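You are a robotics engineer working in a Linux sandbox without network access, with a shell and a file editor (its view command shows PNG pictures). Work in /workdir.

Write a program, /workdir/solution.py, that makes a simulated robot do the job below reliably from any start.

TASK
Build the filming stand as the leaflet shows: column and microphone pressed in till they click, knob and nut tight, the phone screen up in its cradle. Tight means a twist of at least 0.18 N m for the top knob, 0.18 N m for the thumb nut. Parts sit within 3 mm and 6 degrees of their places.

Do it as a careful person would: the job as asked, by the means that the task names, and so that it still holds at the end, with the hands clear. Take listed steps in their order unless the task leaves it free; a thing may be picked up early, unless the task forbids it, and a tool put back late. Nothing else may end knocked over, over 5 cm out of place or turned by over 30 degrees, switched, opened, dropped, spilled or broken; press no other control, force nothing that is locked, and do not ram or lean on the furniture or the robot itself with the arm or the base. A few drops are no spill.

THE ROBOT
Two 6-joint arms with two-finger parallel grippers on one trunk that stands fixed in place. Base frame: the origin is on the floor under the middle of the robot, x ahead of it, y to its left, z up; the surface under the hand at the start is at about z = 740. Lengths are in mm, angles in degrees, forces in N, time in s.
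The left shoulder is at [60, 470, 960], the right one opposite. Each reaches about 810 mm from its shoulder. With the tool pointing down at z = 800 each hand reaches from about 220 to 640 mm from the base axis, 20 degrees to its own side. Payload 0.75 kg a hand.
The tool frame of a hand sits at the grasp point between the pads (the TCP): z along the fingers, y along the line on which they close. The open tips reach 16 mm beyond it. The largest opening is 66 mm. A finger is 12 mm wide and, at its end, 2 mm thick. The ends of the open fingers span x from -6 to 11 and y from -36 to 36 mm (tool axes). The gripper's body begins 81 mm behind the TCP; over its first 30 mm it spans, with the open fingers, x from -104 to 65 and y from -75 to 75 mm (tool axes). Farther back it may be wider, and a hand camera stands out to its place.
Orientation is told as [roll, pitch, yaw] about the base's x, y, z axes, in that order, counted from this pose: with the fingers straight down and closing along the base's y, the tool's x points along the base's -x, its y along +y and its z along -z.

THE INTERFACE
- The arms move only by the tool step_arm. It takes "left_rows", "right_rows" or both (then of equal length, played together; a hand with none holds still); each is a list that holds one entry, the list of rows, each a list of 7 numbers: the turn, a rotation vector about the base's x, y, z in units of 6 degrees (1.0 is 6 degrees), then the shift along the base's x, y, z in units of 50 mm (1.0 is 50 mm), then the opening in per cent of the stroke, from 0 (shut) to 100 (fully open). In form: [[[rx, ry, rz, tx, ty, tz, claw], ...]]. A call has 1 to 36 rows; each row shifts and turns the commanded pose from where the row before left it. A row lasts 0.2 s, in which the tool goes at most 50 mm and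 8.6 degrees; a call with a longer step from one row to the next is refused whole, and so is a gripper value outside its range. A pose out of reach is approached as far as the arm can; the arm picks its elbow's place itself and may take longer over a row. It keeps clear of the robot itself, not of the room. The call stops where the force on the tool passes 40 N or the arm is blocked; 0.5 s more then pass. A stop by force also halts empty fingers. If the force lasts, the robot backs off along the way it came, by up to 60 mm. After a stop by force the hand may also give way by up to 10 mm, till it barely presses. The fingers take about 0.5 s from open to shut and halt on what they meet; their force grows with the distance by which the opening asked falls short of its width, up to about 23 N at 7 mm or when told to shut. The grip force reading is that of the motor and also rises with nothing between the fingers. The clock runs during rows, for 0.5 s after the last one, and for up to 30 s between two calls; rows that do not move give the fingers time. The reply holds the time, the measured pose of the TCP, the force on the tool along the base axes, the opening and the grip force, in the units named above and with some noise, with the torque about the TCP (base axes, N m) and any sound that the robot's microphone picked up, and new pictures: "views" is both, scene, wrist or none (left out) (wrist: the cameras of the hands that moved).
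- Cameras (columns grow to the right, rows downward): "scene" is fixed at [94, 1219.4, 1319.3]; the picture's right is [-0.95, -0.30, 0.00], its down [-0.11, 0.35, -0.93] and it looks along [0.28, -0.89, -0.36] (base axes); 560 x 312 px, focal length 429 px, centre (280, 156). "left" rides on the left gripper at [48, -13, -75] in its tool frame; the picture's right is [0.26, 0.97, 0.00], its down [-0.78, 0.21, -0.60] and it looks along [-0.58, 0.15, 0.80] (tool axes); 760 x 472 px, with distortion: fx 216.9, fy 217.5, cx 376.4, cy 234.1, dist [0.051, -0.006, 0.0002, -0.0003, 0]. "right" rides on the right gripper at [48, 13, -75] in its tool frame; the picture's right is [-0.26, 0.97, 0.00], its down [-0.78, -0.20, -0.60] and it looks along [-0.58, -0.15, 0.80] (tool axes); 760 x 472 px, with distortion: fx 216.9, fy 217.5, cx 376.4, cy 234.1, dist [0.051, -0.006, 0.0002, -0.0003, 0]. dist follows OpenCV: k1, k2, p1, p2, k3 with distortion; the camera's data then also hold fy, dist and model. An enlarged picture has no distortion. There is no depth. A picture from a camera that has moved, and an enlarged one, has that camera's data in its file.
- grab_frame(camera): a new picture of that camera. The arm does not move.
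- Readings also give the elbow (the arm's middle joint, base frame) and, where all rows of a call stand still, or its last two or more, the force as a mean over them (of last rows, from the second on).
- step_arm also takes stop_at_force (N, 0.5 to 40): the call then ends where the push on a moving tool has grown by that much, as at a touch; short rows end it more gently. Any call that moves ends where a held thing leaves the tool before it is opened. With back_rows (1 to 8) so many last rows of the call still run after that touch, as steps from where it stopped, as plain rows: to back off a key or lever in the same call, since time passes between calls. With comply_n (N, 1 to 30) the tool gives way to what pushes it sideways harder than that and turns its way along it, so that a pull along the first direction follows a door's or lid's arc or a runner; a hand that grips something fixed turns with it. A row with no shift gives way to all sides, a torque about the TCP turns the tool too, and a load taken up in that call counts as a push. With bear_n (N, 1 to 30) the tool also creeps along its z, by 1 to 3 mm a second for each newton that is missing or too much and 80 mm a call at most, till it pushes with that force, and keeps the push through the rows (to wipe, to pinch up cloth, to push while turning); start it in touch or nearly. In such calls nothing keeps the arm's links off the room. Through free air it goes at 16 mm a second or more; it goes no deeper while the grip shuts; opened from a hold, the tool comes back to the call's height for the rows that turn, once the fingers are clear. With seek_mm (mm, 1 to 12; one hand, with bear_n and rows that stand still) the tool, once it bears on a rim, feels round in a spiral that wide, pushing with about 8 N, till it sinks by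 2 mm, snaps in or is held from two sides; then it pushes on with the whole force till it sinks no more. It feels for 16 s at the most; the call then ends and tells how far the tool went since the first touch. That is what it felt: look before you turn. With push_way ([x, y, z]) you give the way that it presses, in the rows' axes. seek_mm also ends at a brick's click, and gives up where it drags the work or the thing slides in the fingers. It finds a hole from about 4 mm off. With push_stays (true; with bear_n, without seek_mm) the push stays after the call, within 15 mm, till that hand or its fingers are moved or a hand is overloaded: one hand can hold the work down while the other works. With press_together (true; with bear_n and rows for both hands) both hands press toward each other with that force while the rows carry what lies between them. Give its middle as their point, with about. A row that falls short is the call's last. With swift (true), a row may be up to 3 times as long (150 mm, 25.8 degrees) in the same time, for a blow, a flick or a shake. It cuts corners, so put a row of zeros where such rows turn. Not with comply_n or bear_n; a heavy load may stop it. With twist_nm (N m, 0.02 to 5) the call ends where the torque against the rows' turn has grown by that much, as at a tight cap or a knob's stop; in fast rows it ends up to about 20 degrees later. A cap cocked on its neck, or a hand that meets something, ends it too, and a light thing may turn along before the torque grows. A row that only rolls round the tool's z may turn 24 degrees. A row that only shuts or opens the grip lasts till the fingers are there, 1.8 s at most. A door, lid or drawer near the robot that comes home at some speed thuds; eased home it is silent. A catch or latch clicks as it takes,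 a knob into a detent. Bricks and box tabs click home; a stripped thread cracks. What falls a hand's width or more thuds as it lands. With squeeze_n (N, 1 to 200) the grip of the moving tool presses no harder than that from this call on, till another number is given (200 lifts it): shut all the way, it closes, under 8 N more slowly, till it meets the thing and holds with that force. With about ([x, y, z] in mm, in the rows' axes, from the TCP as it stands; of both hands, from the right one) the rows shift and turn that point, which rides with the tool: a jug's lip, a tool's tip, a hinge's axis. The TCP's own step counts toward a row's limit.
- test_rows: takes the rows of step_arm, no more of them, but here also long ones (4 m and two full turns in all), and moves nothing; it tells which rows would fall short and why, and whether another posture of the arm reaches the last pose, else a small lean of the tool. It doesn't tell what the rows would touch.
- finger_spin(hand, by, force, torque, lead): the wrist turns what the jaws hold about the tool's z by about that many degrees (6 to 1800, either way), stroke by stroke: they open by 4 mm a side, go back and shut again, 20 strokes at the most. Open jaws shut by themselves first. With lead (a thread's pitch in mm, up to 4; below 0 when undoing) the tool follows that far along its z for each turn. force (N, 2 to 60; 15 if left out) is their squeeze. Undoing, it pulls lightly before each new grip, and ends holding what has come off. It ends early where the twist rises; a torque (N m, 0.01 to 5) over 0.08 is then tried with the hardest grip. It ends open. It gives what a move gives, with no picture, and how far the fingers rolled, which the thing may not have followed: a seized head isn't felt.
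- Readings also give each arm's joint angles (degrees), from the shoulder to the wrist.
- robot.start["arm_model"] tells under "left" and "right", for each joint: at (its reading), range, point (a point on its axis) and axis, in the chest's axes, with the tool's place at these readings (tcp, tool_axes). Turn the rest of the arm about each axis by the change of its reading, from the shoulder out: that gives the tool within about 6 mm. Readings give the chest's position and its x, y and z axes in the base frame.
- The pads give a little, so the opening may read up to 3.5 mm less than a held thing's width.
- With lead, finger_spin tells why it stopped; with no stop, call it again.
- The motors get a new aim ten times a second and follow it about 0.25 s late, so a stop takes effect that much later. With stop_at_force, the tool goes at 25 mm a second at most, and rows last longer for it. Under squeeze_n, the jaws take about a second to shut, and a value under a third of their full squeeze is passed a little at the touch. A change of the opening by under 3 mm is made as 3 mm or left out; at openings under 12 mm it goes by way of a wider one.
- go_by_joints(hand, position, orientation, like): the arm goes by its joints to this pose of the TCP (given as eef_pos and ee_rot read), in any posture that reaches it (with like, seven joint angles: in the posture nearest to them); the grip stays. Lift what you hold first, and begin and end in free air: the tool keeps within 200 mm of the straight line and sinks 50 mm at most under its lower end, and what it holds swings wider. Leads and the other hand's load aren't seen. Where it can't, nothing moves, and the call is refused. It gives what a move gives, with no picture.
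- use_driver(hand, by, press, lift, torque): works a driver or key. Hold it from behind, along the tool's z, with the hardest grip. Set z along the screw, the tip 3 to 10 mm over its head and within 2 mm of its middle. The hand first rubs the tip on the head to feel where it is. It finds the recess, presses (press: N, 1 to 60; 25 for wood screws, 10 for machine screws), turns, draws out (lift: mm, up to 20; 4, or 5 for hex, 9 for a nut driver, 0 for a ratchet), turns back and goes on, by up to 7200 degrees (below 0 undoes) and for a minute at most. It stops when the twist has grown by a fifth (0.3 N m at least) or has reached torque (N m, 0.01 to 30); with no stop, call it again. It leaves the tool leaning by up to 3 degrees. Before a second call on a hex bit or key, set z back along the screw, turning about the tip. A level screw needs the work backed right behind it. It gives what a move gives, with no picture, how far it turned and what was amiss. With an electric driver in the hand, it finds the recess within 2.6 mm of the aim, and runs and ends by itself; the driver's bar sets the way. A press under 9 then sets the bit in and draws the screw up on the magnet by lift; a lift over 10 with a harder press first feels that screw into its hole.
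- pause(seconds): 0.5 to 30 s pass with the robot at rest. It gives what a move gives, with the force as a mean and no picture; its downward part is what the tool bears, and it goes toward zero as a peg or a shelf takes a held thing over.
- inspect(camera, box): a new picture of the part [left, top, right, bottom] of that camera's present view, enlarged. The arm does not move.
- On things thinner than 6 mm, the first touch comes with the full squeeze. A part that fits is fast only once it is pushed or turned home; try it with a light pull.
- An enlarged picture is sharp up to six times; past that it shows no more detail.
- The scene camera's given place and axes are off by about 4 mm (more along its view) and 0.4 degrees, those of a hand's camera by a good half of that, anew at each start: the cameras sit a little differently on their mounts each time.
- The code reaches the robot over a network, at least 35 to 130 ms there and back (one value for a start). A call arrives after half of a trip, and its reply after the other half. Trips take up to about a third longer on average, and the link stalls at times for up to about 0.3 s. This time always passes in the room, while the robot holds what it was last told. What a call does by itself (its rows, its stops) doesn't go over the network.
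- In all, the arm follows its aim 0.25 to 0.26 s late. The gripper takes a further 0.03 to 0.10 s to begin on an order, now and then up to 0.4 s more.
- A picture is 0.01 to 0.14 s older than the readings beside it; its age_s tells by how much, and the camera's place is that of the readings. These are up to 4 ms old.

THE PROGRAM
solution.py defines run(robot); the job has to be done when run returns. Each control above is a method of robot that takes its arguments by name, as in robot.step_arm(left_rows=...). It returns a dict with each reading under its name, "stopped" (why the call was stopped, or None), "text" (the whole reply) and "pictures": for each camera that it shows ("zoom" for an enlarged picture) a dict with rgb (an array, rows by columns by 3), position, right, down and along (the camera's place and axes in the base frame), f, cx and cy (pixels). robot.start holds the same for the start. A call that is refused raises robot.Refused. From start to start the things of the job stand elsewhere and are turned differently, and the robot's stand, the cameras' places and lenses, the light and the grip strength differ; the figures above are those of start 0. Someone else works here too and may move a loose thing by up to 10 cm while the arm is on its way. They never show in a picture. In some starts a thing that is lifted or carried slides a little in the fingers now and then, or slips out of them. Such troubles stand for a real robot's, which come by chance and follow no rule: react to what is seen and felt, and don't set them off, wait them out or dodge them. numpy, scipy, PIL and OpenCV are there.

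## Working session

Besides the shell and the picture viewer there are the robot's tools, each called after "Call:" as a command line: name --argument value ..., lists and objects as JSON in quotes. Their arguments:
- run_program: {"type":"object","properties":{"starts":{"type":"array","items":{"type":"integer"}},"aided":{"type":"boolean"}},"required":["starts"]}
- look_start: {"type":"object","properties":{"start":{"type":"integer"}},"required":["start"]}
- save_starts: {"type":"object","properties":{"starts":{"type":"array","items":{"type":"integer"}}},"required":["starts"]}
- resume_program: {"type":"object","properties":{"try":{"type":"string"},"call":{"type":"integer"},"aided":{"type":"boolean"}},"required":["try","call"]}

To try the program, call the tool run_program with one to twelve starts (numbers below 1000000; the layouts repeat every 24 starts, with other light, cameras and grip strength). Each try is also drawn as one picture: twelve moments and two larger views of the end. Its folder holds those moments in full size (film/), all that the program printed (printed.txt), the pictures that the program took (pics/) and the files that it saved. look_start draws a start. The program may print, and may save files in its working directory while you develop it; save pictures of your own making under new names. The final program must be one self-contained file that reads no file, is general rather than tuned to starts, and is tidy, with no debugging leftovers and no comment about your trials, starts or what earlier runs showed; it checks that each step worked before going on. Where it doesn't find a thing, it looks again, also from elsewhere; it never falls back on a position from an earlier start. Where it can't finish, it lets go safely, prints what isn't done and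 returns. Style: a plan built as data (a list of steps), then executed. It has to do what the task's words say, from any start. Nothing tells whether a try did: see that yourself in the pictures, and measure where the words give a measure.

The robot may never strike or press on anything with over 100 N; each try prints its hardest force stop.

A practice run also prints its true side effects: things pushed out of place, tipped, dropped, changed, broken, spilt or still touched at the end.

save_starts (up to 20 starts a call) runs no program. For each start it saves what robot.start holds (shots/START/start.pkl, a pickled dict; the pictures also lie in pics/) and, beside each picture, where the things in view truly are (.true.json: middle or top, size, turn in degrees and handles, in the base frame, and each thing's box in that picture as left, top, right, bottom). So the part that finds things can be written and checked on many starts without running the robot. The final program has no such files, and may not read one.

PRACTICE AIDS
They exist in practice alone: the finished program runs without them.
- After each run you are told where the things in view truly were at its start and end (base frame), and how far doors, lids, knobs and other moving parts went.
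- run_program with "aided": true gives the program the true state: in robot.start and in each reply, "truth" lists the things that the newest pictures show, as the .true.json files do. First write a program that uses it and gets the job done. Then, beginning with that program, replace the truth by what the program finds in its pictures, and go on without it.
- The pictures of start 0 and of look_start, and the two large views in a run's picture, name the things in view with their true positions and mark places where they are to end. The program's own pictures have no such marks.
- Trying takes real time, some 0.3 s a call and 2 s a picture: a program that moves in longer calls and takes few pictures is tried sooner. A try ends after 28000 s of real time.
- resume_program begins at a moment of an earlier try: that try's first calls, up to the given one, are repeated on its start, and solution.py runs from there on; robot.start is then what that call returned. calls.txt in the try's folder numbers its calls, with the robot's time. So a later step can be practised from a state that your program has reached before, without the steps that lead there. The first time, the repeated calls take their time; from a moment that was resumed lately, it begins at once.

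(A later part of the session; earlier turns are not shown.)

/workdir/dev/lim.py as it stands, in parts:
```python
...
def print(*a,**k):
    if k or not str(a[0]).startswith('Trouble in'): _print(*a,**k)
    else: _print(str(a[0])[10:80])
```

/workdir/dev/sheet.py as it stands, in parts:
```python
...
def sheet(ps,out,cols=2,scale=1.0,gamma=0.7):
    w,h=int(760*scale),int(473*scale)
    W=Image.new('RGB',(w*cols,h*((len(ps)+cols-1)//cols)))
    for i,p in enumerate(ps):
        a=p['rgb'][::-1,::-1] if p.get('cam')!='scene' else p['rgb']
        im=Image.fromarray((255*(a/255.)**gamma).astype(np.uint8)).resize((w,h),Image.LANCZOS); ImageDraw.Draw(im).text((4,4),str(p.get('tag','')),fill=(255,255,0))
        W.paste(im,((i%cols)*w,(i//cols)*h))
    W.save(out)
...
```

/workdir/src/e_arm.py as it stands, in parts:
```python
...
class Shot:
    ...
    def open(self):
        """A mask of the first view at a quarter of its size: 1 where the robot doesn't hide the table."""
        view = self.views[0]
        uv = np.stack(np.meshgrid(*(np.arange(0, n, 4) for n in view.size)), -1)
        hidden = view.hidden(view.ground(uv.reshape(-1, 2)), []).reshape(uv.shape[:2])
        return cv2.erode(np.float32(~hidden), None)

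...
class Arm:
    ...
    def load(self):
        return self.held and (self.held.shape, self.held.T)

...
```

```bash
cd /workdir && ls shots | tr '\n' ' '; python3 - <<'E'
import pickle,glob,json,numpy as np
for s in (10,11,12,14,15,16,17,18,19,20,21,22):
    try:
        t=pickle.load(open(f'runs/032_start{s}/truth_1.pkl','rb'))
    except Exception as e: print(s,e); continue
    if s==10: print(type(t), t[0] if isinstance(t,list) else t)
    print(s,[x for x in t if 'leaf' in str(x.get('name',x.get('thing','')))] )
E
ls runs/032_start12/film runs/032_start12/pics | head -60
```

```text
0 1 10 11 12 13 2 3 4 5 6 7 8 9 <class 'list'> [{'name': 'short spacer', 'centre': [594.0, 90.0, 773.0], 'size': [30.0, 30.0, 55.0], 'yaw': 100.0, 'tilt': 0, 'foot_top_z': [746.0, 801.0]}, {'name': 'long spacer', 'centre': [586.0, 484.0, 777.0], 'size': [30.0, 30.0, 75.0], 'yaw': -60.0, 'tilt': 0, 'foot_top_z': [740.0, 815.0]}, {'name': 'lamp yoke', 'centre': [605.0, 297.0, 754.0], 'size': [234.0, 92.0, 16.0], 'yaw': -3.0, 'tilt': 0, 'foot_top_z': [746.0, 762.0]}, {'name': 'spot lamp', 'centre': [469.0, -232.0, 769.0], 'size': [40.0, 40.0, 46.0], 'yaw': -4.0, 'tilt': 0, 'foot_top_z': [746.0, 792.0]}, {'name': 'spot lamp', 'centre': [397.0, -299.0, 769.0], 'size': [40.0, 40.0, 46.0], 'yaw': 60.0, 'tilt': 0, 'foot_top_z': [746.0, 792.0]}, {'name': 'camera boom', 'centre': [453.0, 255.0, 774.0], 'size': [32.0, 190.0, 56.0], 'yaw': 0.0, 'tilt': 0, 'foot_top_z': [746.0, 801.0]}, {'name': 'thick washer', 'centre': [511.0, -305.0, 750.0], 'size': [30.0, 29.0, 9.0], 'yaw': -167.0, 'tilt': 0, 'foot_top_z': [746.0, 755.0]}, {'name': 'counterweight', 'centre': [419.0, -369.0, 752.0], 'size': [42.0, 40.0, 12.0], 'yaw': 68.0, 'tilt': 0, 'foot_top_z': [746.0, 758.0]}, {'name': 'counterweight', 'centre':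 [318.0, -308.0, 752.0], 'size': [42.0, 40.0, 12.0], 'yaw': -24.0, 'tilt': 0, 'foot_top_z': [746.0, 758.0]}, {'name': 'phone cradle', 'centre': [360.0, 209.0, 753.0], 'size': [125.0, 63.0, 15.0], 'yaw': 66.0, 'tilt': 0, 'foot_top_z': [746.0, 761.0]}, {'name': 'phone', 'centre': [375.0, -195.0, 762.0], 'size': [118.0, 56.0, 9.0], 'yaw': -90.0, 'tilt': 0, 'foot_top_z': [758.0, 767.0]}, {'name': 'square column', 'centre': [505.0, 5.0, 869.0], 'size': [30.0, 30.0, 218.0], 'yaw': -92.0, 'tilt': 0, 'foot_top_z': [760.0, 978.0]}, {'name': 'top knob', 'centre': [569.0, -305.0, 758.0], 'size': [32.0, 31.0, 24.0], 'yaw': 41.0, 'tilt': 0, 'foot_top_z': [746.0, 770.0]}, {'name': 'thumb nut', 'centre': [613.0, -241.0, 754.0], 'size': [26.0, 25.0, 16.0], 'yaw': -3.0, 'tilt': 0, 'foot_top_z': [746.0, 762.0]}, {'name': 'microphone', 'centre': [539.0, -377.0, 756.0], 'size': [23.0, 23.0, 74.0], 'yaw': 59.0, 'tilt': 83, 'foot_top_z': [738.0, 773.0]}, {'name': 'stand base', 'centre': [450.0, 5.0, 767.0], 'size': [170.0, 170.0, 42.0], 'yaw': -90.0, 'tilt': 0, 'foot_top_z': [746.0, 788.0]}]
runs/032_start12/film:
00_0s.png
01_24s.png
02_53s.png
03_101s.png
04_120s.png
05_156s.png
06_176s.png
07_245s.png
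08_292s.png
09_366s.png
10_491s.png
11_574s.png

runs/032_start12/pics:
000_left.json
000_left.png
000_right.json
000_right.png
000_scene.json
000_scene.png
003_right.json
003_right.png
004_zoom.json
004_zoom.png
007_right.json
007_right.png
008_zoom.json
008_zoom.png
010_right.json
010_right.png
011_zoom.json
011_zoom.png
014_right.json
014_right.png
015_zoom.json
015_zoom.png
017_right.json
017_right.png
018_zoom.json
018_zoom.png
024_left.json
024_left.png
025_zoom.json
025_zoom.png
028_left.json
028_left.png
029_zoom.json
029_zoom.png
031_left.json
031_left.png
032_zoom.json
032_zoom.png
035_left.json
035_left.png
036_zoom.json
036_zoom.png
039_left.json
039_left.png
040_zoom.jsonTraceback (most recent call last):
  File "<stdin>", line 7, in <module>
AttributeError: 'list' object has no attribute 'get'
```

```bash
cd /workdir && python3 - <<'E'
import cv2,numpy as np
ims=[cv2.imread(f'runs/032_start12/pics/{n}.png') for n in ('007_right','010_right','014_right','017_right')]
cv2.imwrite('dev/sheet.png',np.vstack([np.hstack(ims[:2]),np.hstack(ims[2:])]))
E
sed -n 1,141p src/h_search.py; sed -n 170,190p src/h_search.py
```

```text
# ---------------------------------------------------------------------------
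# Finding parts
# ---------------------------------------------------------------------------
# Each paint's tones against those of the mat: means, then standard deviations
PAINTS = {
    "mat": ((-0.1, 0.0, 0.0), (0.4, 0.08, 0.03)), "wood": ((-0.1, -0.68, -0.03), (0.4, 0.15, 0.035)),
    "pale": ((0.15, -0.3, 0.02), (0.22, 0.08, 0.03)), "dark": ((-0.75, -0.23, 0.04), (0.33, 0.11, 0.03)),
    "orange": ((-0.25, -1.15, 0.03), (0.3, 0.3, 0.06)), "brass": ((-0.25, -0.95, -0.2), (0.3, 0.28, 0.07)),
    "red": ((-0.55, -1.0, 0.4), (0.35, 0.35, 0.16)),
}


def paints_in(view, uv):
    """The chance of each paint at these pixels."""
    if view.paints is None:
        tone, blue = tones(cv2.GaussianBlur(view.rgb, (0, 0), 0.8)), blue_and_wood(view)[0]
        tone -= np.median(tone[blue], 0) if blue.sum() > 2000 else np.float32((5.2, 0.32, -0.02))
        odds = np.stack([(1 + (((tone - np.float32(mean)) / np.float32(spread)) ** 2).sum(-1) / 8) ** -5.5
                         for mean, spread in PAINTS.values()], -1)
        view.paints = np.uint8(255 * odds / (odds.sum(-1, keepdims=True) + 0.003) + 0.5)
    return view.sample(view.paints, uv) / np.float32(255)


def paint_at(kind, points):
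    layers = KINDS[kind][0]
    return np.array([list(PAINTS).index(name) for name in layers])[np.searchsorted(list(layers.values()), points[:, 2])]


def ground_at(points, base=None):
    """The height of what a thing would rest on there."""
    height = np.interp((np.abs(points[..., :2]) - MAT_HALF).max(-1), (0, 25), (0, TABLE_LEVEL))
    if base is None:
        return height
    return np.where(np.abs((points[..., :2] - base.place[:2]) @ base.world[:2, :2]).max(-1) < 84, 11.7, height)


def resting(kind, tilts):
    """The pose in which a part so tilted lies on level ground with its middle over the origin."""
    T, shape = spin(0, tilts[0]) @ spin(1, tilts[1]), SHAPES[kind]
    return shifted(T, -np.append(apply(T, shape.middle)[:2], apply(T, shape.hull)[:, 2].min()))


def leaning(body):
    """Poses in which the body would lean over the mat's edge, if it lies on that."""
    middle = apply(body.world, body.shape.middle)
    beyond = np.abs(middle[:2]) - MAT_HALF
    if abs(beyond.max()) > body.shape.radius + 3 or body.shape.radius > 50:
        return []
    outward = np.sign(middle) * (X, Y)[beyond.argmax()]
    return [pose(middle - Z, turn(np.cross(Z, outward) * angle)) @ pose(-middle) @ body.world for angle in (12, 25, 40)]


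def paint_share(body, views, hiders):
    """How well the body's paints agree with the views."""
    skin, agreement = apply(body.world, body.shape.skin), [[0.0]]
    for view in views:
        shown = view.inside(view.project(skin)) & ~view.hidden(skin, [body] + hiders)
        if shown.any():
            chances = paints_in(view, view.project(skin[shown])[None])[0]
            agreement.append(chances[np.arange(len(chances)), paint_at(body.name, body.shape.skin[shown])])
    return float(np.concatenate(agreement).mean())


def merit_of(score):
    """How well a fit went, from 0 to 1, by the share and the number of its points that found an edge."""
    share, count = score
    return share * count / (count + 15)


def thinned(count, most):
    return np.linspace(0, count - 1, min(count, most)).astype(int)


class Search:
    """Finds parts in shots: first on plans of the edges and paints that the views agree on, then by a fit."""
    CELL, LAYER = 2.5, 4.0

    def __init__(self, shots, known):
        self.shots, self.known, self.layers = shots, known, {}
        self.base = next((body for body in known if body.name == "base"), None)
        self.grid = np.stack(np.meshgrid(np.arange(-230, 320, self.CELL), np.arange(-600, 600, self.CELL),
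                                         indexing="ij"), -1)
        self.ground = ground_at(self.grid, self.base)

    def layer(self, index):
        """At a height over the ground: the edges' direction (its angle doubled), then the chance of each paint."""
        if index not in self.layers:
            points = np.dstack([self.grid, self.ground + index * self.LAYER])
            total, weights = 0, 0.02
            for shot in self.shots:
                view, ray = shot.views[0], shot.camera.place - points
                uv, square = view.project(points), (ray ** 2).sum(-1)
                weight = np.minimum(300 * ray[..., 2].clip(0) / square, 1) ** 3 * view.inside(uv)
                weight = weight.astype(np.float32) * view.sample(shot.open, uv / 4)
                plan = view.sample(view.level(1), uv)
                gx, gy = (cv2.Sobel(plan, -1, *order) / 4 for order in ((0, 1), (1, 0)))
                xx, yy, xy = (gx * gx).mean(-1), (gy * gy).mean(-1), (gx * gy).mean(-1)
                edges = np.dstack([xx - yy, 2 * xy]) / (xx + yy + 0.1 ** 2)[..., None]
                total = total + weight[..., None] * np.dstack([edges, paints_in(view, uv)])
                weights = weights + weight
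            self.layers[index] = np.moveaxis(total / weights[..., None], -1, 0).astype(np.float32, order="C")
        return self.layers[index]

    def guesses(self, kind, T, count):
        """The likeliest poses for a part that rests like T, with their scores."""
        shape, back = SHAPES[kind], inv(T)
        eyes = apply(back, circle(450, 1000, n=6))
        points, tangents, kinds = shape.outline(apply(back, 1000 * Z))
        tangents = tangents @ T[:3, :3].T
        shown = np.mean([~shape.hides(points, eye, -0.35) for eye in eyes], 0) > 0.7
        chosen = np.flatnonzero(shown & (np.abs(tangents[:, 2]) < 0.4) & (kinds == STEP))
        chosen = chosen[thinned(len(chosen), 70)]
        faces = shape.skin[np.all([~shape.hides(shape.skin, eye, -0.35) for eye in eyes], 0)]
        faces = faces[np.argsort(-cKDTree(points).query(faces)[0].clip(0, 4), kind="stable")[:len(faces) // 2]]
        faces = faces[thinned(len(faces), 20)]
        marks, paints = apply(T, np.vstack([points[chosen], faces])), paint_at(kind, faces)
        layers = [self.layer(index) for index in np.round(marks[:, 2] / self.LAYER).astype(int)]
        tinted = np.mean([layer[2 + paint] for layer, paint in zip(layers[len(chosen):], paints)], 0)
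        size = int(shape.radius / self.CELL)
        cells = np.argwhere(cv2.blur(tinted, (size, size)) > 0.06)
        flat, width = cells @ (tinted.shape[1], 1), tinted.shape[1]
        period = KINDS[kind][1] if tilt_of(T) < 5 else 360
        bearings, found = np.degrees(np.arctan2(tangents[chosen, 1], tangents[chosen, 0])), []
        for yaw in np.linspace(0, period, max(1, int(period * shape.radius / 250)), endpoint=False):
            offsets = np.round(apply(spin(2, yaw), marks)[:, :2] / self.CELL).astype(int) @ (width, 1)
            edge, tint = np.zeros((2, len(cells)), np.float32)
            for layer, offset, angle in zip(layers, offsets, np.radians(2 * (bearings + yaw))):
                for channel, factor in enumerate((np.cos(angle), np.sin(angle))):
                    edge -= np.float32(factor) * layer[channel].take(flat + offset, mode="clip")
            for layer, offset, paint in zip(layers[len(chosen):], offsets[len(chosen):], paints):
                tint += layer[2 + paint].take(flat + offset, mode="clip")
            score = (edge / len(chosen)).clip(0) * (0.15 + tint / len(faces))
            found += [(score[i], *cells[i], yaw) for i in np.argsort(-score)[:150]]
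        kept = []
        for score, i, j, yaw in sorted(found, reverse=True):
            if all(np.hypot(i - a, j - b) > 4 or abs(wrap(yaw - c, period or 1)) > 25 for _, a, b, c in kept):
                kept.append((score, i, j, yaw))
                if len(kept) == count:
                    break
        return [(score, shifted(spin(2, yaw), (*self.grid[i, j], self.ground[i, j])) @ T) for score, i, j, yaw in kept]

    def find(self, kind, hints=()):
        """The thing of this kind that shows best, or None. hints: poses in which it may well be."""
        usual, *others = [resting(kind, tilts) for tilts in KINDS[kind][2]]
        hints = [*hints, *(body.world @ pose(4 * Z) for body in self.known if body.name == kind + " rest")]
        rated = []

        def best_of(poses, count):
            bodies = [body for body in (Body(kind, SHAPES[kind], T) for T in poses) if not self.overlaps(body)]
            rated.extend((self.rate(body), body) for body in bodies[:count])
            return max(rated, key=lambda entry: entry[0], default=(0, None))

        for rests in ([usual] + [shifted(usual, 11.4 * Z)] * (kind == "phone"), others):
            guesses = sorted((guess for T in rests for guess in self.guesses(kind, T, 12)), key=lambda guess: -guess[0])
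            merit, body = best_of(hints + [T for _, T in guesses], 4 + len(hints))
            if body and merit < 0.7:
                merit, body = best_of(leaning(body), 9)
            if merit > 0.55:
                break
        return body if merit > 0.4 else None
```

View /workdir/dev/sheet.png

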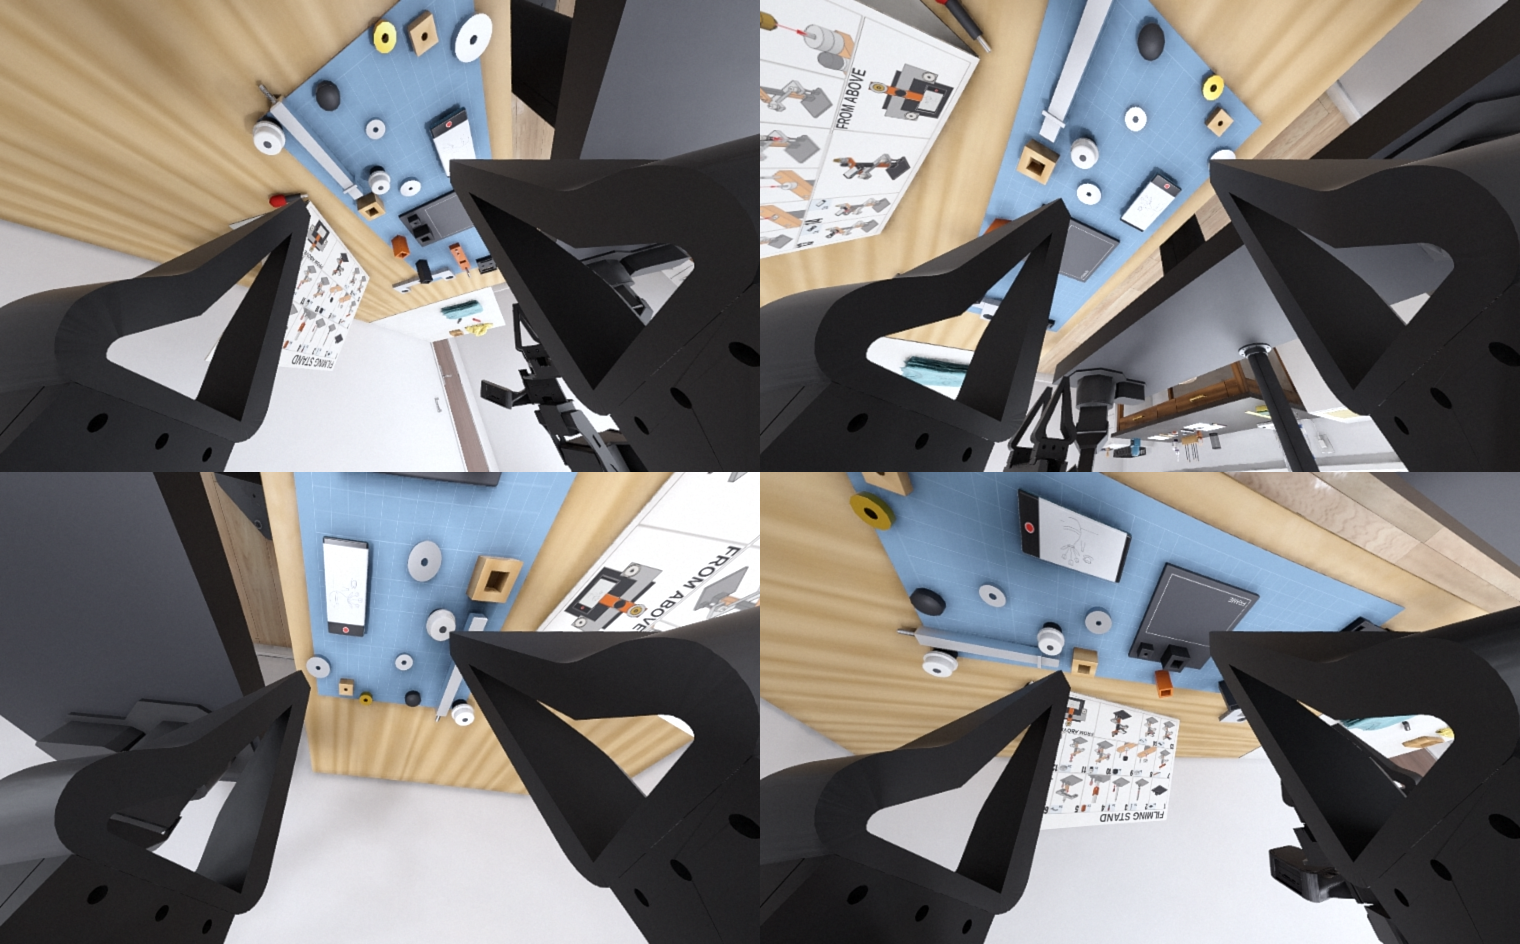

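```bash
cd /workdir && cat src/j_scout.py; cat src/k_fitting.py
```

```text
# ---------------------------------------------------------------------------
# Looking
# ---------------------------------------------------------------------------
PARKED = np.array([-8.0, -20.0, 105.0, 0.0, 90.0, 0.0])
# Where the right hand looks over its half of the table from: x, y, azimuth and tilt (the left one's are mirrored),
# and how these change from one round of looking to the next
LOOKOUTS = [(-120, -260, 0, 12), (-20, -400, 75, 15), (30, -300, 140, 0), (-40, -140, -70, 5), (-150, -150, 35, 25)]
DETOURS = [(0, 0, 0, 0), (30, -90, -35, 5), (-50, 70, 40, 10)]
HAND_DOUBT, SEAT_DOUBT = (1.5, 1.5, 1.5, 0.25, 0.25, 0.25), (0.3, 0.3, 0.5, 0.4, 0.4, 0.8)
BASE_DOUBT, GRIP_DOUBT = (1.5, 1.5, 0.1, 0.03, 0.03, 0.6), (2, 0.6, 2, 1.5, 3, 1.5)
GOOD_FIT, FAIR_FIT = 0.68, 0.52


class Scout:
    """Keeps the room's picture of the world true."""

    def __init__(self, robot, room):
        self.robot, self.room, self.seats = robot, room, {}

    def park(self, arm):
        if np.abs(arm.q - PARKED).max() > 3:
            self.room.travel(arm, PARKED)

    def shoot(self, arm):
        whole = arm.picture()
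        return Shot(arm, [whole, arm.picture(whole.ground(np.array([(190, 10), (570, 250)])))])

    def sweep(self, arm, detour):
        """Shots of the arm's half of the table from all its lookouts."""
        shots = []
        for x, y, azimuth, tilt in np.add(LOOKOUTS, detour):
            T = shifted(aimed(azimuth * arm.sign, tilt), (x, y * arm.sign, 280))
            inward = unit((arm.root[:3, 3] - T[:3, 3]) * (1, 1, 0))
            q = arm.joints(shifted(T, np.outer(np.arange(0, 300, 10), inward)))
            q[:, 4:] = q[:, 4:].clip(JOINT_LOW[4:] + 5, JOINT_HIGH[4:] - 5)
            movers = arm.movers(np.nan_to_num(q), Arm.STROKE, arm.load)
            room = clearance(movers, self.room.obstacles() + arm.other.bodies, 30)
            costs = strain(q) + np.arange(len(q)) + crowding(room, 15, 30, 5)
            if np.isfinite(costs.min()):
                with suppress(Trouble):
                    self.room.travel(arm, q[costs.argmin()])
                    shots.append(self.shoot(arm))
        self.park(arm)
        return shots

    def survey(self):
        """Finds the mat, calibrates the arms on it and finds the things."""
        room, mat = self.room, mat_in(self.robot.start["pictures"]["scene"])
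        if mat is None:
            raise Trouble("the mat is nowhere to be seen")
        for arm in room.arms:
            arm.told_root = inv(mat) @ arm.shoulder
            arm.calibrate()
        room.locate_stand()
        shots = []
        for arm in room.arms:
            for detour in DETOURS:
                own = self.sweep(arm, detour)
                if calibrate_on_mat(arm, own) >= 3:
                    break
            else:
                raise Trouble(f"the {arm.side} camera doesn't show the mat clearly")
            shots += own
        room.locate_stand()
        self.take_stock(shots)

    def take_stock(self, shots=()):
        """Finds the base and all loose things afresh, looking from elsewhere as long as one is missing."""
        room, shots = self.room, list(shots)
        for detour in DETOURS:
            if any(detour) or not shots:
                shots += [shot for arm in room.arms for shot in self.sweep(arm, detour)]
            if not self.seek(shots):
                break
        if not room.built:
            raise Trouble("the base is nowhere to be seen")

    def seek(self, shots):
        """Finds the things in these shots; returns how many are missing."""
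        room, missing = self.room, 0
        search = Search(shots, [])
        things = [Body("leaflet", SHAPES["leaflet"], search.leaflet())]
        base = search.find("base", [body.T for body in room.built[:1]])
        if base is None:
            return len(KINDS)
        room.built = room.built or [base]
        room.built[0].T = pose(base.place * (1, 1, 0), spin(2, yaw_of(base.T)))
        things += room.built
        search, held = Search(shots, things), [arm.held for arm in room.arms if arm.held]
        for kind in KINDS:
            wanted = max(1, sum(step.part == kind and step.action == "fit" for step in PLAN))
            for _ in range(wanted - sum(body.name == kind for body in things + held)):
                body = search.find(kind, [body.world for body in room.loose(kind) if body not in held])
                things += [body] * bool(body)
                missing += not body
        room.things = things + held
        return missing

    def match(self, views, part, doubt, starts):
        """Fits a part to the views from each of these poses, the likeliest first; returns whether it was found."""
        before, rated = part.T, []
        for part.T in starts:
            score = fit(views, [part], {part: doubt}, self.room.things, (5, 3, 1.5, 1))[part]
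            rated.append((merit_of(score) - 0.07 * bool(rated), part.T))
            if rated[-1][0] > GOOD_FIT:
                break
        merit, T = max(rated, key=lambda entry: entry[0])
        part.T = T if merit > FAIR_FIT else before
        return merit > FAIR_FIT

    def look_at(self, arm, part):
        """Measures a standing part afresh; returns whether it is still about where it was."""
        view = arm.picture(apply(part.world, part.shape.hull * 1.15))
        starts = [part.T, *shifted(part.T, circle(7, 0, n=6))]
        return self.match([view], part, (3, 3, 1, 1, 1, 3), starts)

    def look_at_load(self, arm):
        """Measures how a part lies in the fingers, where it may have slid or swung; returns whether it was found."""
        part = arm.held
        view = arm.picture(apply(part.world, part.shape.hull * 1.15))
        slides = [(0, 0, 0), *(circle(7, 0, n=6)[:, [0, 2, 1]]), *(circle(14, 0, n=8)[:, [0, 2, 1]])]
        slips = [(slide, 0) for slide in slides] + [(0, angle * side) for angle in range(10, 91, 10) for side in (-1, 1)]
        starts = [pose(PINCH + slide, spin(1, angle)) @ pose(-PINCH) @ part.T for slide, angle in slips]
        return self.match([view], part, GRIP_DOUBT, starts)

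    def study(self, arms, host, mouth, span, radii=(3, 1.5, 0.8)):
        """Measures, by the cameras of these arms, how the built and the held parts lie around the mouth."""
        room, base = self.room, self.room.built[0]
        held = [arm.held for arm in arms if arm.held]
        points = mouth + span * np.vstack([circle(1, -0.5, n=8), circle(1, 1, n=8)])
        views = [arm.picture(points) for arm in arms] + [arm.picture() for arm in arms if len(arms) == 1]
        near = [body for body in room.built
                if body.shape.distance(apply(inv(body.world), mouth[None]), 200)[0] < 2 * span]
        free = {base: BASE_DOUBT, **{arm.hand: HAND_DOUBT for arm in arms}, **{part: GRIP_DOUBT for part in held}}
        free.update({body: SEAT_DOUBT for body in host.chain() + near if body is not base})
        scores = fit(views, held + near, free, room.things, radii, self.seats)
        for arm in arms:
            arm.keep_trim()
        return {body: merit_of(score) for body, score in scores.items()}

    def gauge(self, step, part, arms):
        """Measures how a part that was let go lies to its seat, first by these arms' cameras, then from elsewhere.

        Returns the step from the seat to the part, or None if the part isn't there."""
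        room, seat = self.room, pose(step.seat)
        for arm in [None] * bool(arms) + room.arms:
            if arm:
                hiders = [body for body in room.standing if body is not part]
                shown = apply(part.world, part.shape.skin[part.shape.skin[:, 2] > part.shape.middle[2]])
                q, arms = room.vantage(arm, shown[thinned(len(shown), 30)], hiders), [arm]
                if q is None:
                    continue
                room.travel(arm, q)
            part.T = self.seats[part]
            merits = self.study(arms, part, apply(part.world, part.shape.middle), step.span, (5, 3, 1.5, 0.8))
            if merits[part] > GOOD_FIT:
                return gap(seat, part.T)
            heights = np.arange(0, step.clear + 4, 4)
            points = apply(part.parent.world @ shifted(seat, np.outer(heights, Z)), part.shape.hull).reshape(-1, 3)
            starts = [part.T, *shifted(seat, np.outer(heights, Z))]
            if self.match([arm.picture(points) for arm in arms], part, (2, 2, 3, 4, 4, 4), starts):
                return gap(seat, part.T)
        return None
# ---------------------------------------------------------------------------
# Bringing a held part into its seat
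# ---------------------------------------------------------------------------
class Fitting:
    """A held part over its seat. Heights count from the seat; offsets and leans are in the host's axes."""

    def __init__(self, scout, step, host, hold):
        self.scout, self.step, self.host, self.hold = scout, step, host, hold
        self.arm, self.part, self.watchers = hold.arm, hold.arm.held, [hold.arm]
        self.seat = pose(step.seat)

    def tool_at(self, height, offset=0 * Z, lean=0 * Z):
        return self.host.world @ nudged(self.seat, np.append(height * Z + offset, lean)) @ inv(self.part.T)

    @property
    def miss(self):
        return gap(self.seat, inv(self.host.world) @ self.part.world)

    @property
    def height(self):
        return self.miss[2]

    @property
    def mouth(self):
        return apply(self.host.world @ self.seat, (self.step.gate + self.step.clear) / 2 * Z)

    def post_watcher(self):
        """Brings the other arm's camera to where it sees the seat from the side."""
        room, arm, hold = self.scout.room, self.arm, self.hold
        points = self.mouth + np.vstack([circle(self.step.span / 3, z, n=6) for z in (2, 12)])
        sight = unit(self.mouth - (self.tool_at(self.step.clear + 5) @ arm.camera.T)[:3, 3])
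        q = room.vantage(arm.other, points, [body for body in room.standing if body is not self.host],
                         arm.movers(hold.postures, hold.opening), sight)
        if q is not None:
            with suppress(Blocked):
                if np.abs(q - arm.other.q).max() > 0.5:
                    room.travel(arm.other, q)
                self.watchers = room.arms

    def check(self, radii=(3, 1.5, 0.8)):
        """Measures the part and the stand afresh; both must show."""
        merits = self.scout.study(self.watchers, self.host, self.mouth, self.step.span, radii)
        if min(merits.pop(self.part), max(merits.values())) < FAIR_FIT:
            raise Trouble(f"the {self.step.part} doesn't show clearly over its seat")

    def move(self, *stations):
        """Goes in touch through these stations (height, offset, lean), a millimetre or two a row."""
        tools = [self.arm.hand.T] + [self.tool_at(*station) for station in stations]
        self.arm.trace(np.vstack([between(a, b, 4) for a, b in zip(tools, tools[1:])]), 2, free=False)

    def bearings(self):
        """The ways in which the part may lean, the easiest first."""
        room, step = self.scout.room, self.step
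        ways = spin(2, step.bearings)[:, :3, 0]
        q = self.arm.joints(np.array([self.tool_at(step.gate, 0 * Z, LEAN * np.cross(Z, way)) for way in ways]))
        space = clearance(self.arm.movers(np.nan_to_num(q), self.arm.width), room.obstacles(), 10)
        costs = np.minimum(strain(q), 30) + crowding(space, 0, 10, 20) + np.where(leeway(q) > -2, 0, np.inf)
        return [ways[i] for i in np.argsort(costs) if np.isfinite(costs[i])]

    def drop_in(self, offset):
        gate = self.step.gate
        self.arm.settle(self.tool_at(gate + 1.5 + 2.2 * (self.step.clear > gate), offset), 0.8, 3)
        self.move((gate - 6, offset))

    def lean_in(self, way):
        """Leans the part so that its low side dips past the rim, draws that side to the wall and rights the part."""
        gate, girth, lean = self.step.gate, self.step.girth, LEAN * np.cross(Z, way)
        draw, dip = np.sign(girth) * way, abs(girth) * np.radians(LEAN)
        slack = np.clip(abs(girth) / 3, 1.1, 2.5)
        self.arm.glide(self.tool_at(gate + 8, 0 * Z, lean), 4)
        self.arm.settle(self.tool_at(gate + dip + 1.5, -slack * draw, lean), 0.9, 3)
        self.move((gate - 3, -slack * draw, lean))
        note("dipped", self.miss, gate)
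        self.move((gate - 3, 3 * draw, lean))
        note("drawn", self.miss)
        self.move((gate - 4, 2.5 * draw), (gate - 7, 0 * Z))

    def rock(self, level, reach, lean, twist=0.0):
        """Bears down toward a height while going round in a small circle, leaning outward and twisting to and fro."""
        stations = [(level, reach * way, lean * np.cross(Z, way) + (-1) ** i * twist * Z)
                    for i, way in enumerate(circle(1, 0, n=4))]
        self.move(*stations, (level,))

    def enter(self):
        """Gets the part past its gate, now straight and now leaning, and rocks it where it all but goes in."""
        step, arm = self.step, self.arm
        ways = self.bearings()
        for attempt in range(9):
            if attempt:
                arm.glide(self.tool_at(step.gate + 6), 4, free=False)
                self.check()
            with suppress(Blocked):
                if ways and (attempt % 3 != 0 if step.chamfered else attempt % 3 != 2):
                    way = ways.pop(0)
                    self.lean_in(way)
                    ways.append(way)
                else:
                    way = None
                    self.drop_in(0.25 * np.sqrt(attempt) * spin(2, 137.5 * attempt)[:3, 0])
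                note("enter", attempt, way, "sank", step.gate - self.height, self.miss)
                if -2.2 <= self.height - step.gate < 1.5:
                    self.rock(step.gate - 6, 1.3, 0.8, 1.5)
                    note("enter", attempt, "rock", "sank", step.gate - self.height, self.miss)
            if self.height < step.gate - 2.2:
                return
        raise Trouble(f"the {step.part} doesn't go in")

    def slide(self):
        """Lowers the part to where it is let go, rocking it where it sticks."""
        end, stride, stalls = self.hold.drop + self.step.proud, 6.0, 0
        while self.height > end + 1 and stalls <= self.step.rocks:
            start = self.height
            level = max(start - stride, end - 3)
            if stride < 6:
                self.rock(level, 0.7, 0.6 + stalls / 5)
            else:
                self.arm.glide(self.tool_at(level), 5, free=False)
            note("slide", stride, level, self.miss)
            stuck = start - self.height < (start - level) / 2
            stride, stalls = (5.0, stalls + 1) if stuck else (min(2 * stride, 18), stalls)

    def run(self):
        """Returns how far over its seat the part will stay when it is let go."""
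        step, arm = self.step, self.arm
        self.post_watcher()
        self.check((5, 3, 1.5, 0.8))
        arm.glide(self.tool_at(step.clear + 6), 5)
        self.check()
        if step.clear > step.gate:
            arm.glide(self.tool_at(step.gate + 6), 5)
        self.enter()
        self.slide()
        height = max(self.height, 0)
        if step.twist:
            arm.stroke(self.host.world @ self.seat, self.tool_at(height - 1), step.twist, self.hold.opening)
        return min(height, step.proud)
```

```bash
cd /workdir && cat dev/prep.py; cat dev/c2.py; ls dev/*.pkl | tr '\n' ' '; cat src/c_vision.py
```

```text
exec(open('/workdir/dev/cal1.py').read().split("if __name__")[0])
import re
def cached(s):
    f=f'/workdir/dev/cache_{s}.pkl'
    if not os.path.exists(f):
        arms,shots=load(s,False)
        pickle.dump(([(a.told_root,a.errors,a.fixes) for a in arms],[(x.camera.T,0) for x in shots]),open(f,'wb'))
    A,S=pickle.load(open(f,'rb'))
    d=run_dir(s); R=pickle.load(open(d+'/rec.pkl','rb')); rob=FakeRobot(pickle.load(open(d+'/start.pkl','rb')))
    arms=[]; Arm(rob,'right',arms); Arm(rob,'left',arms); shots=[]
    for a,(r,e,fx) in zip(arms,A): a.told_root,a.errors,a.fixes=r,e,fx; a.calibrate()
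    for f,z,(T,B) in zip(R[:20:2],R[1:20:2],S):
        a=[a for a in arms if a.side==f['side']][0]; a.q,a.width=f['q'],f['width']; a.other.q,a.other.width=f['oq'],f['owidth']; a.update(); a.other.update()
        shots.append(Shot(a,[view_of(f,None),view_of(z,None)])); shots[-1].camera.T=T
    return arms,shots
def true_parts(s):
    M=inv(true_mat(s)); out=[]
    for t in truth_things(s):
        n=NAMES[t['name']]; out.append((n,apply(M,t['centre']),t['yaw']+90,t['tilt']))
    return out
import sys,pickle,json,time,glob,os
for f in sorted(glob.glob('/workdir/src/*.py')): exec(compile(open(f).read(),f,'exec'))
from PIL import Image
def overlay(view,bodies,hiders,S=1,gamma=.7,flip=True):
    im=cv2.resize((255*(view.rgb/255.)**gamma).astype(np.uint8),None,fx=S,fy=S,interpolation=cv2.INTER_CUBIC)
    for t in traces_of([view],bodies,hiders,1):
        uv=t.misses()[1]
        for q,m in zip(uv,t.matched()): cv2.circle(im,(int(((q[0]+.5)*S-.5)*16),int(((q[1]+.5)*S-.5)*16)),14,(0,255,0) if m else (255,0,0),-1,cv2.LINE_AA,4)
    return np.ascontiguousarray(im[::-1,::-1]) if flip else im
def tile(ims,cols,out='/workdir/dev/sheet.png',scale=1):
    h,w=max(i.shape[0] for i in ims),max(i.shape[1] for i in ims)
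    W=np.zeros((h*((len(ims)+cols-1)//cols),w*cols,3),np.uint8)
    for i,im in enumerate(ims): W[(i//cols)*h:(i//cols)*h+im.shape[0],(i%cols)*w:(i%cols)*w+im.shape[1]]=im
    if scale!=1: W=cv2.resize(W,None,fx=scale,fy=scale,interpolation=cv2.INTER_AREA)
    Image.fromarray(W).save(out)
NAMES={'stand base':'base','square column':'column','microphone':'microphone','short spacer':'short spacer','long spacer':'long spacer','lamp yoke':'yoke','camera boom':'boom','thick washer':'washer','counterweight':'weight','top knob':'knob','thumb nut':'nut','spot lamp':'lamp','phone cradle':'cradle','phone':'phone'}
CENTRE={'base':(0,0,21),'column':(0,0,109),'microphone':(0,0,37),'short spacer':(0,0,27.5),'long spacer':(0,0,37.5),'yoke':(-29,0,8),'boom':(-20,0,28),'washer':(0,0,4.5),'weight':(0,0,6),'knob':(0,0,12),'nut':(0,0,8),'lamp':(0,0,23),'cradle':(0,0,7.5),'phone':(0,0,4.5)}
def truth_things(s):
    seen={}
    for c in ('scene','left','right'):
        for t in json.load(open(f'/workdir/shots/{s}/pics/000_{c}.true.json'))['things']: seen[(t['name'],tuple(t['centre']))]=t
    return list(seen.values())
def true_mat(s):
    b=[t for t in truth_things(s) if t['name']=='stand base'][0]['centre']; return pose((b[0]+15,b[1],746))
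def start_of(s): return pickle.load(open(f'/workdir/shots/{s}/start.pkl','rb'))
np.set_printoptions(precision=2,suppress=True,linewidth=200)
class FakeRobot:
    class Refused(Exception): pass
    def __init__(s,start): s.start=start
def run_dir(s,n=None):
    return sorted(d for d in glob.glob(f'/workdir/runs/*_start{s}') if os.path.exists(d+'/rec.pkl') and (n is None or int(os.path.basename(d)[:3]) in np.atleast_1d(n)))[-1]
def view_of(r,camera):
    return View(dict(rgb=r['rgb'],f=r['f'][0],fy=r['f'][1],cx=r['centre'][0],cy=r['centre'][1],dist=r['k']),camera)
dev/ba1.pkl dev/ba2.pkl dev/cache_0.pkl dev/cache_1.pkl dev/cache_13.pkl dev/cache_4.pkl dev/cache_5.pkl dev/cache_7.pkl dev/cache_8.pkl dev/cache_9.pkl dev/found_0.pkl dev/found_1.pkl dev/found_13.pkl dev/found_4.pkl dev/found_5.pkl dev/found_7.pkl dev/found_8.pkl dev/found_9.pkl # ---------------------------------------------------------------------------
# Vision: shapes are fitted to the edges in one or more pictures
# ---------------------------------------------------------------------------
LOGARITHMS = np.log(np.arange(256, dtype=np.float32) + 25)


class Body:
    """A rigid thing with a pose T in its parent's frame (the base frame if it has none)."""

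    def __init__(self, name, shape, T=None, parent=None):
        self.name, self.shape, self.parent = name, shape, parent
        self.T, self.doubt = np.eye(4) if T is None else T, None

    @property
    def world(self):
        return self.T if self.parent is None else self.parent.world @ self.T

    @property
    def place(self):
        return self.world[:3, 3]

    def chain(self):
        return [self] + (self.parent.chain() if self.parent else [])

    def attach(self, parent):
        self.T = self.world if parent is None else inv(parent.world) @ self.world
        self.parent = parent


def hidden_from(eye, points, bodies):
    result = np.zeros(len(points), bool)
    for body in bodies:
        if body.shape.corners and not result.all():
            back = inv(body.world)
            result[~result] = body.shape.hides(apply(back, points[~result]), apply(back, eye), body.shape.halo)
    return result


class View:
    """A picture, taken by a camera body whose axes are right, down and along."""

    def __init__(self, picture, camera):
        self.camera, self.rgb = camera, np.ascontiguousarray(picture["rgb"], np.uint8)
        self.f = np.array([picture["f"], picture.get("fy", picture["f"])], float)
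        self.centre = np.array([picture["cx"], picture["cy"]], float)
        self.k = np.array(picture.get("dist", np.zeros(5)), float)
        self.size = np.array(self.rgb.shape[1::-1])
        self.blinders, self.paints = [], None

    @lru_cache(maxsize=12)
    def level(self, blur):
        return cv2.GaussianBlur(cv2.LUT(self.rgb, LOGARITHMS), (0, 0), 0.7 * blur)

    def pixels(self, local):
        """Pixels of points in the camera's frame; those far outside the field go off the picture."""
        flat = local[..., :2] / np.maximum(local[..., 2:], 1e-3)
        r2 = np.minimum((flat ** 2).sum(-1, keepdims=True), 5.0)
        return flat * (1 + self.k[0] * r2 + self.k[1] * r2 ** 2) * self.f + self.centre

    def project(self, points):
        return self.pixels(apply(inv(self.camera.world), points))

    def rays(self, uv):
        flat = cv2.undistortPoints((uv - self.centre) / self.f, np.eye(3), self.k)[:, 0]
        return np.hstack([flat, np.ones((len(flat), 1))]) @ self.camera.world[:3, :3].T

    def ground(self, uv):
        """Where the pixels' rays meet the level of the mat."""
        rays, eye = self.rays(uv), self.camera.place
        return eye - rays * (eye[2] / np.minimum(rays[:, 2:], -0.02))

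    def inside(self, uv, margin=2.0):
        return ((uv > margin) & (uv < self.size - 1 - margin)).all(-1)

    def sample(self, image, uv):
        uv = uv.astype(np.float32)
        return cv2.remap(image, uv[..., 0], uv[..., 1], cv2.INTER_LINEAR, borderMode=cv2.BORDER_REPLICATE)

    def hidden(self, points, bodies):
        return hidden_from(self.camera.place, points, bodies + self.blinders)

    def edges(self, body, hiders, spacing=4.0):
        """The body's edge points that should show: own-frame points, tangents, kinds."""
        T = body.world
        points, tangents, kinds = body.shape.outline(apply(inv(T), self.camera.place))
        to_camera = inv(self.camera.world) @ T
        local = apply(to_camera, points)
        uv = self.pixels(local)
        pace = np.linalg.norm(self.pixels(local + 0.1 * tangents @ to_camera[:3, :3].T) - uv, axis=1) * 10
        keep = np.flatnonzero(self.inside(uv, 4) & (local[:, 2] > 15) & (pace * local[:, 2] > 0.2 * self.f[0]))
        travelled = np.floor(np.cumsum(pace[keep] * body.shape.spacing) / spacing)
        keep = keep[np.diff(travelled, prepend=-1) > 0]
        keep = keep[~self.hidden(apply(T, points[keep]), [body] + [b for b in hiders if b is not body])]
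        return points[keep], tangents[keep], kinds[keep]

    def normals(self, body, points, tangents):
        to_camera = inv(self.camera.world) @ body.world
        local = apply(to_camera, points)
        uv = self.pixels(local)
        way = unit(self.pixels(local + 0.1 * tangents @ to_camera[:3, :3].T) - uv)
        return uv, np.stack([-way[:, 1], way[:, 0]], 1), local[:, 2]

    def response(self, uv, normal, kind, stride, reach):
        """How much of an edge (or a bright line) lies at each of 2 * reach + 1 strides along the normals."""
        offsets = np.arange(-reach - 2, reach + 3)[None, :, None] * stride
        along = np.stack([normal[:, 1], -normal[:, 0]], 1)[:, None] * min(stride, 2.0)
        track = uv[:, None] + offsets * normal[:, None]
        image = self.level(2 ** int(max(0, np.round(np.log2(stride)))))
        profile = sum(self.sample(image, track + k * along) for k in (-2, -1, 0, 1, 2)) / 5
        if kind == LINE:
            grey = profile.mean(2)
            return 3 * np.maximum(np.minimum(grey[:, 2:-2] - grey[:, :-4], grey[:, 2:-2] - grey[:, 4:]), 0), profile
        change = profile[:, 3:-1] - profile[:, 1:-3]
        grey = change.mean(2, keepdims=True)
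        return np.sqrt(grey[..., 0] ** 2 + 3 * ((change - grey) ** 2).mean(2)), profile


class Trace:
    """Where a view shows edges near those of a body as it is now believed to lie."""
    REACH, PEAKS = 9, 4

    def __init__(self, view, body, edges, kind, radius):
        self.view, self.body = view, body
        self.points, self.tangents = edges
        uv, self.normal, depth = view.normals(body, *edges)
        self.scale = view.f[0] / depth
        scale = np.median(self.scale)
        self.radius = radius * scale
        self.stride = max(0.8, self.radius / self.REACH, (0.45 if kind == LINE else 0.12) * scale)
        response, _ = view.response(uv, self.normal, kind, self.stride, self.REACH)
        left, mid, right = response[:, :-2], response[:, 1:-1], response[:, 2:]
        strength = np.where((mid > left) & (mid >= right), mid, 0)
        best = np.argsort(-strength, axis=1)[:, :self.PEAKS]
        exact = best + 1 - self.REACH + np.take_along_axis(
            0.5 * (left - right) / np.minimum(left - 2 * mid + right, -1e-9), best, 1).clip(-0.5, 0.5)
        self.strength = np.take_along_axis(strength, best, 1)
        self.trust = self.strength ** 2 / (self.strength ** 2 + 0.04 ** 2)
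        self.marks = (uv * self.normal).sum(1)[:, None] + exact * self.stride
        self.grain = np.hypot(0.4 * self.stride, 0.15 * self.scale)

    def misses(self):
        world = apply(self.body.world, self.points)
        uv = self.view.project(world)
        return world, uv, self.marks - (uv * self.normal).sum(1)[:, None]

    def matched(self):
        """For each point, whether a clear edge lies on it."""
        close = np.abs(self.misses()[2]) < 2 * self.grain[:, None]
        return (close & (self.strength > 0.03)).any(1)

    def equations(self, width, nodes):
        world, uv, miss = self.misses()
        sigma = np.maximum(width * self.radius, self.grain)[:, None]
        likely = self.trust * (0.05 + np.minimum(self.strength, 0.3)) * np.exp(-0.5 * (miss / sigma) ** 2)
        share = likely / (likely.sum(1, keepdims=True) + 0.015)
        weight = share.sum(1)
        mean = (share * miss).sum(1) / (weight + 1e-9)
        slope = np.stack([((self.view.project(world + 0.01 * axis) - uv) * self.normal).sum(1) * 100
                          for axis in (X, Y, Z)], 1)
        J = np.zeros((len(world), 6 * len(nodes)))
        for sign, chain in ((1, self.body.chain()), (-1, self.view.camera.chain())):
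            for i, node in enumerate(nodes):
                if node in chain:
                    axes = node.parent.world[:3, :3] if node.parent else np.eye(3)
                    J[:, 6 * i:6 * i + 3] += sign * slope @ axes
                    J[:, 6 * i + 3:6 * i + 6] += sign * np.radians(np.cross(world - node.place, slope)) @ axes
        return J, mean, weight / (6 * self.grain * sigma[:, 0])


def traces_of(views, bodies, hiders, radius):
    traces = []
    for view in views:
        for body in bodies:
            points, tangents, kinds = view.edges(body, hiders)
            for kind in (STEP, LINE):
                chosen = kinds == kind
                if chosen.sum() >= 3:
                    traces.append(Trace(view, body, (points[chosen], tangents[chosen]), kind, radius))
    return traces


def fit(views, bodies, free, hiders, radii=(4, 2, 1), priors=None):
    """Moves the free bodies ({body: six standard deviations}) till the bodies' edges lie on the pictures' edges.

    radii: how far from where they are believed to be (mm) edges are sought, round by round.
    Returns for each body the share and the number of its points that found an edge; a free body's doubt becomes
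    the covariance of its pose."""
    nodes = list(free)
    means = [(priors or {}).get(node, node.T).copy() for node in nodes]
    stiffness = 1 / np.concatenate([np.asarray(free[node], float) for node in nodes] or [[]]) ** 2
    traces = []
    for radius in radii:
        traces = traces_of(views, bodies, hiders, radius)
        for width in (0.5, 0.4, 0.3, 0.2, 0.15, 0.1) if nodes else ():
            H = np.diag(stiffness)
            g = stiffness * np.concatenate([gap(node.T, mean) for node, mean in zip(nodes, means)])
            for trace in traces:
                J, miss, weight = trace.equations(width, nodes)
                H += J.T @ (J * weight[:, None])
                g += J.T @ (miss * weight)
            spread = np.linalg.inv(H)
            for i, (node, step) in enumerate(zip(nodes, (spread @ g).reshape(-1, 6))):
                node.T, node.doubt = nudged(node.T, step), spread[6 * i:6 * i + 6, 6 * i:6 * i + 6]
    found = {body: np.concatenate([t.matched() for t in traces if t.body is body] or [[]]) for body in bodies}
    return {body: (float(hits.mean()) if len(hits) else 0.0, int(hits.sum())) for body, hits in found.items()}
```

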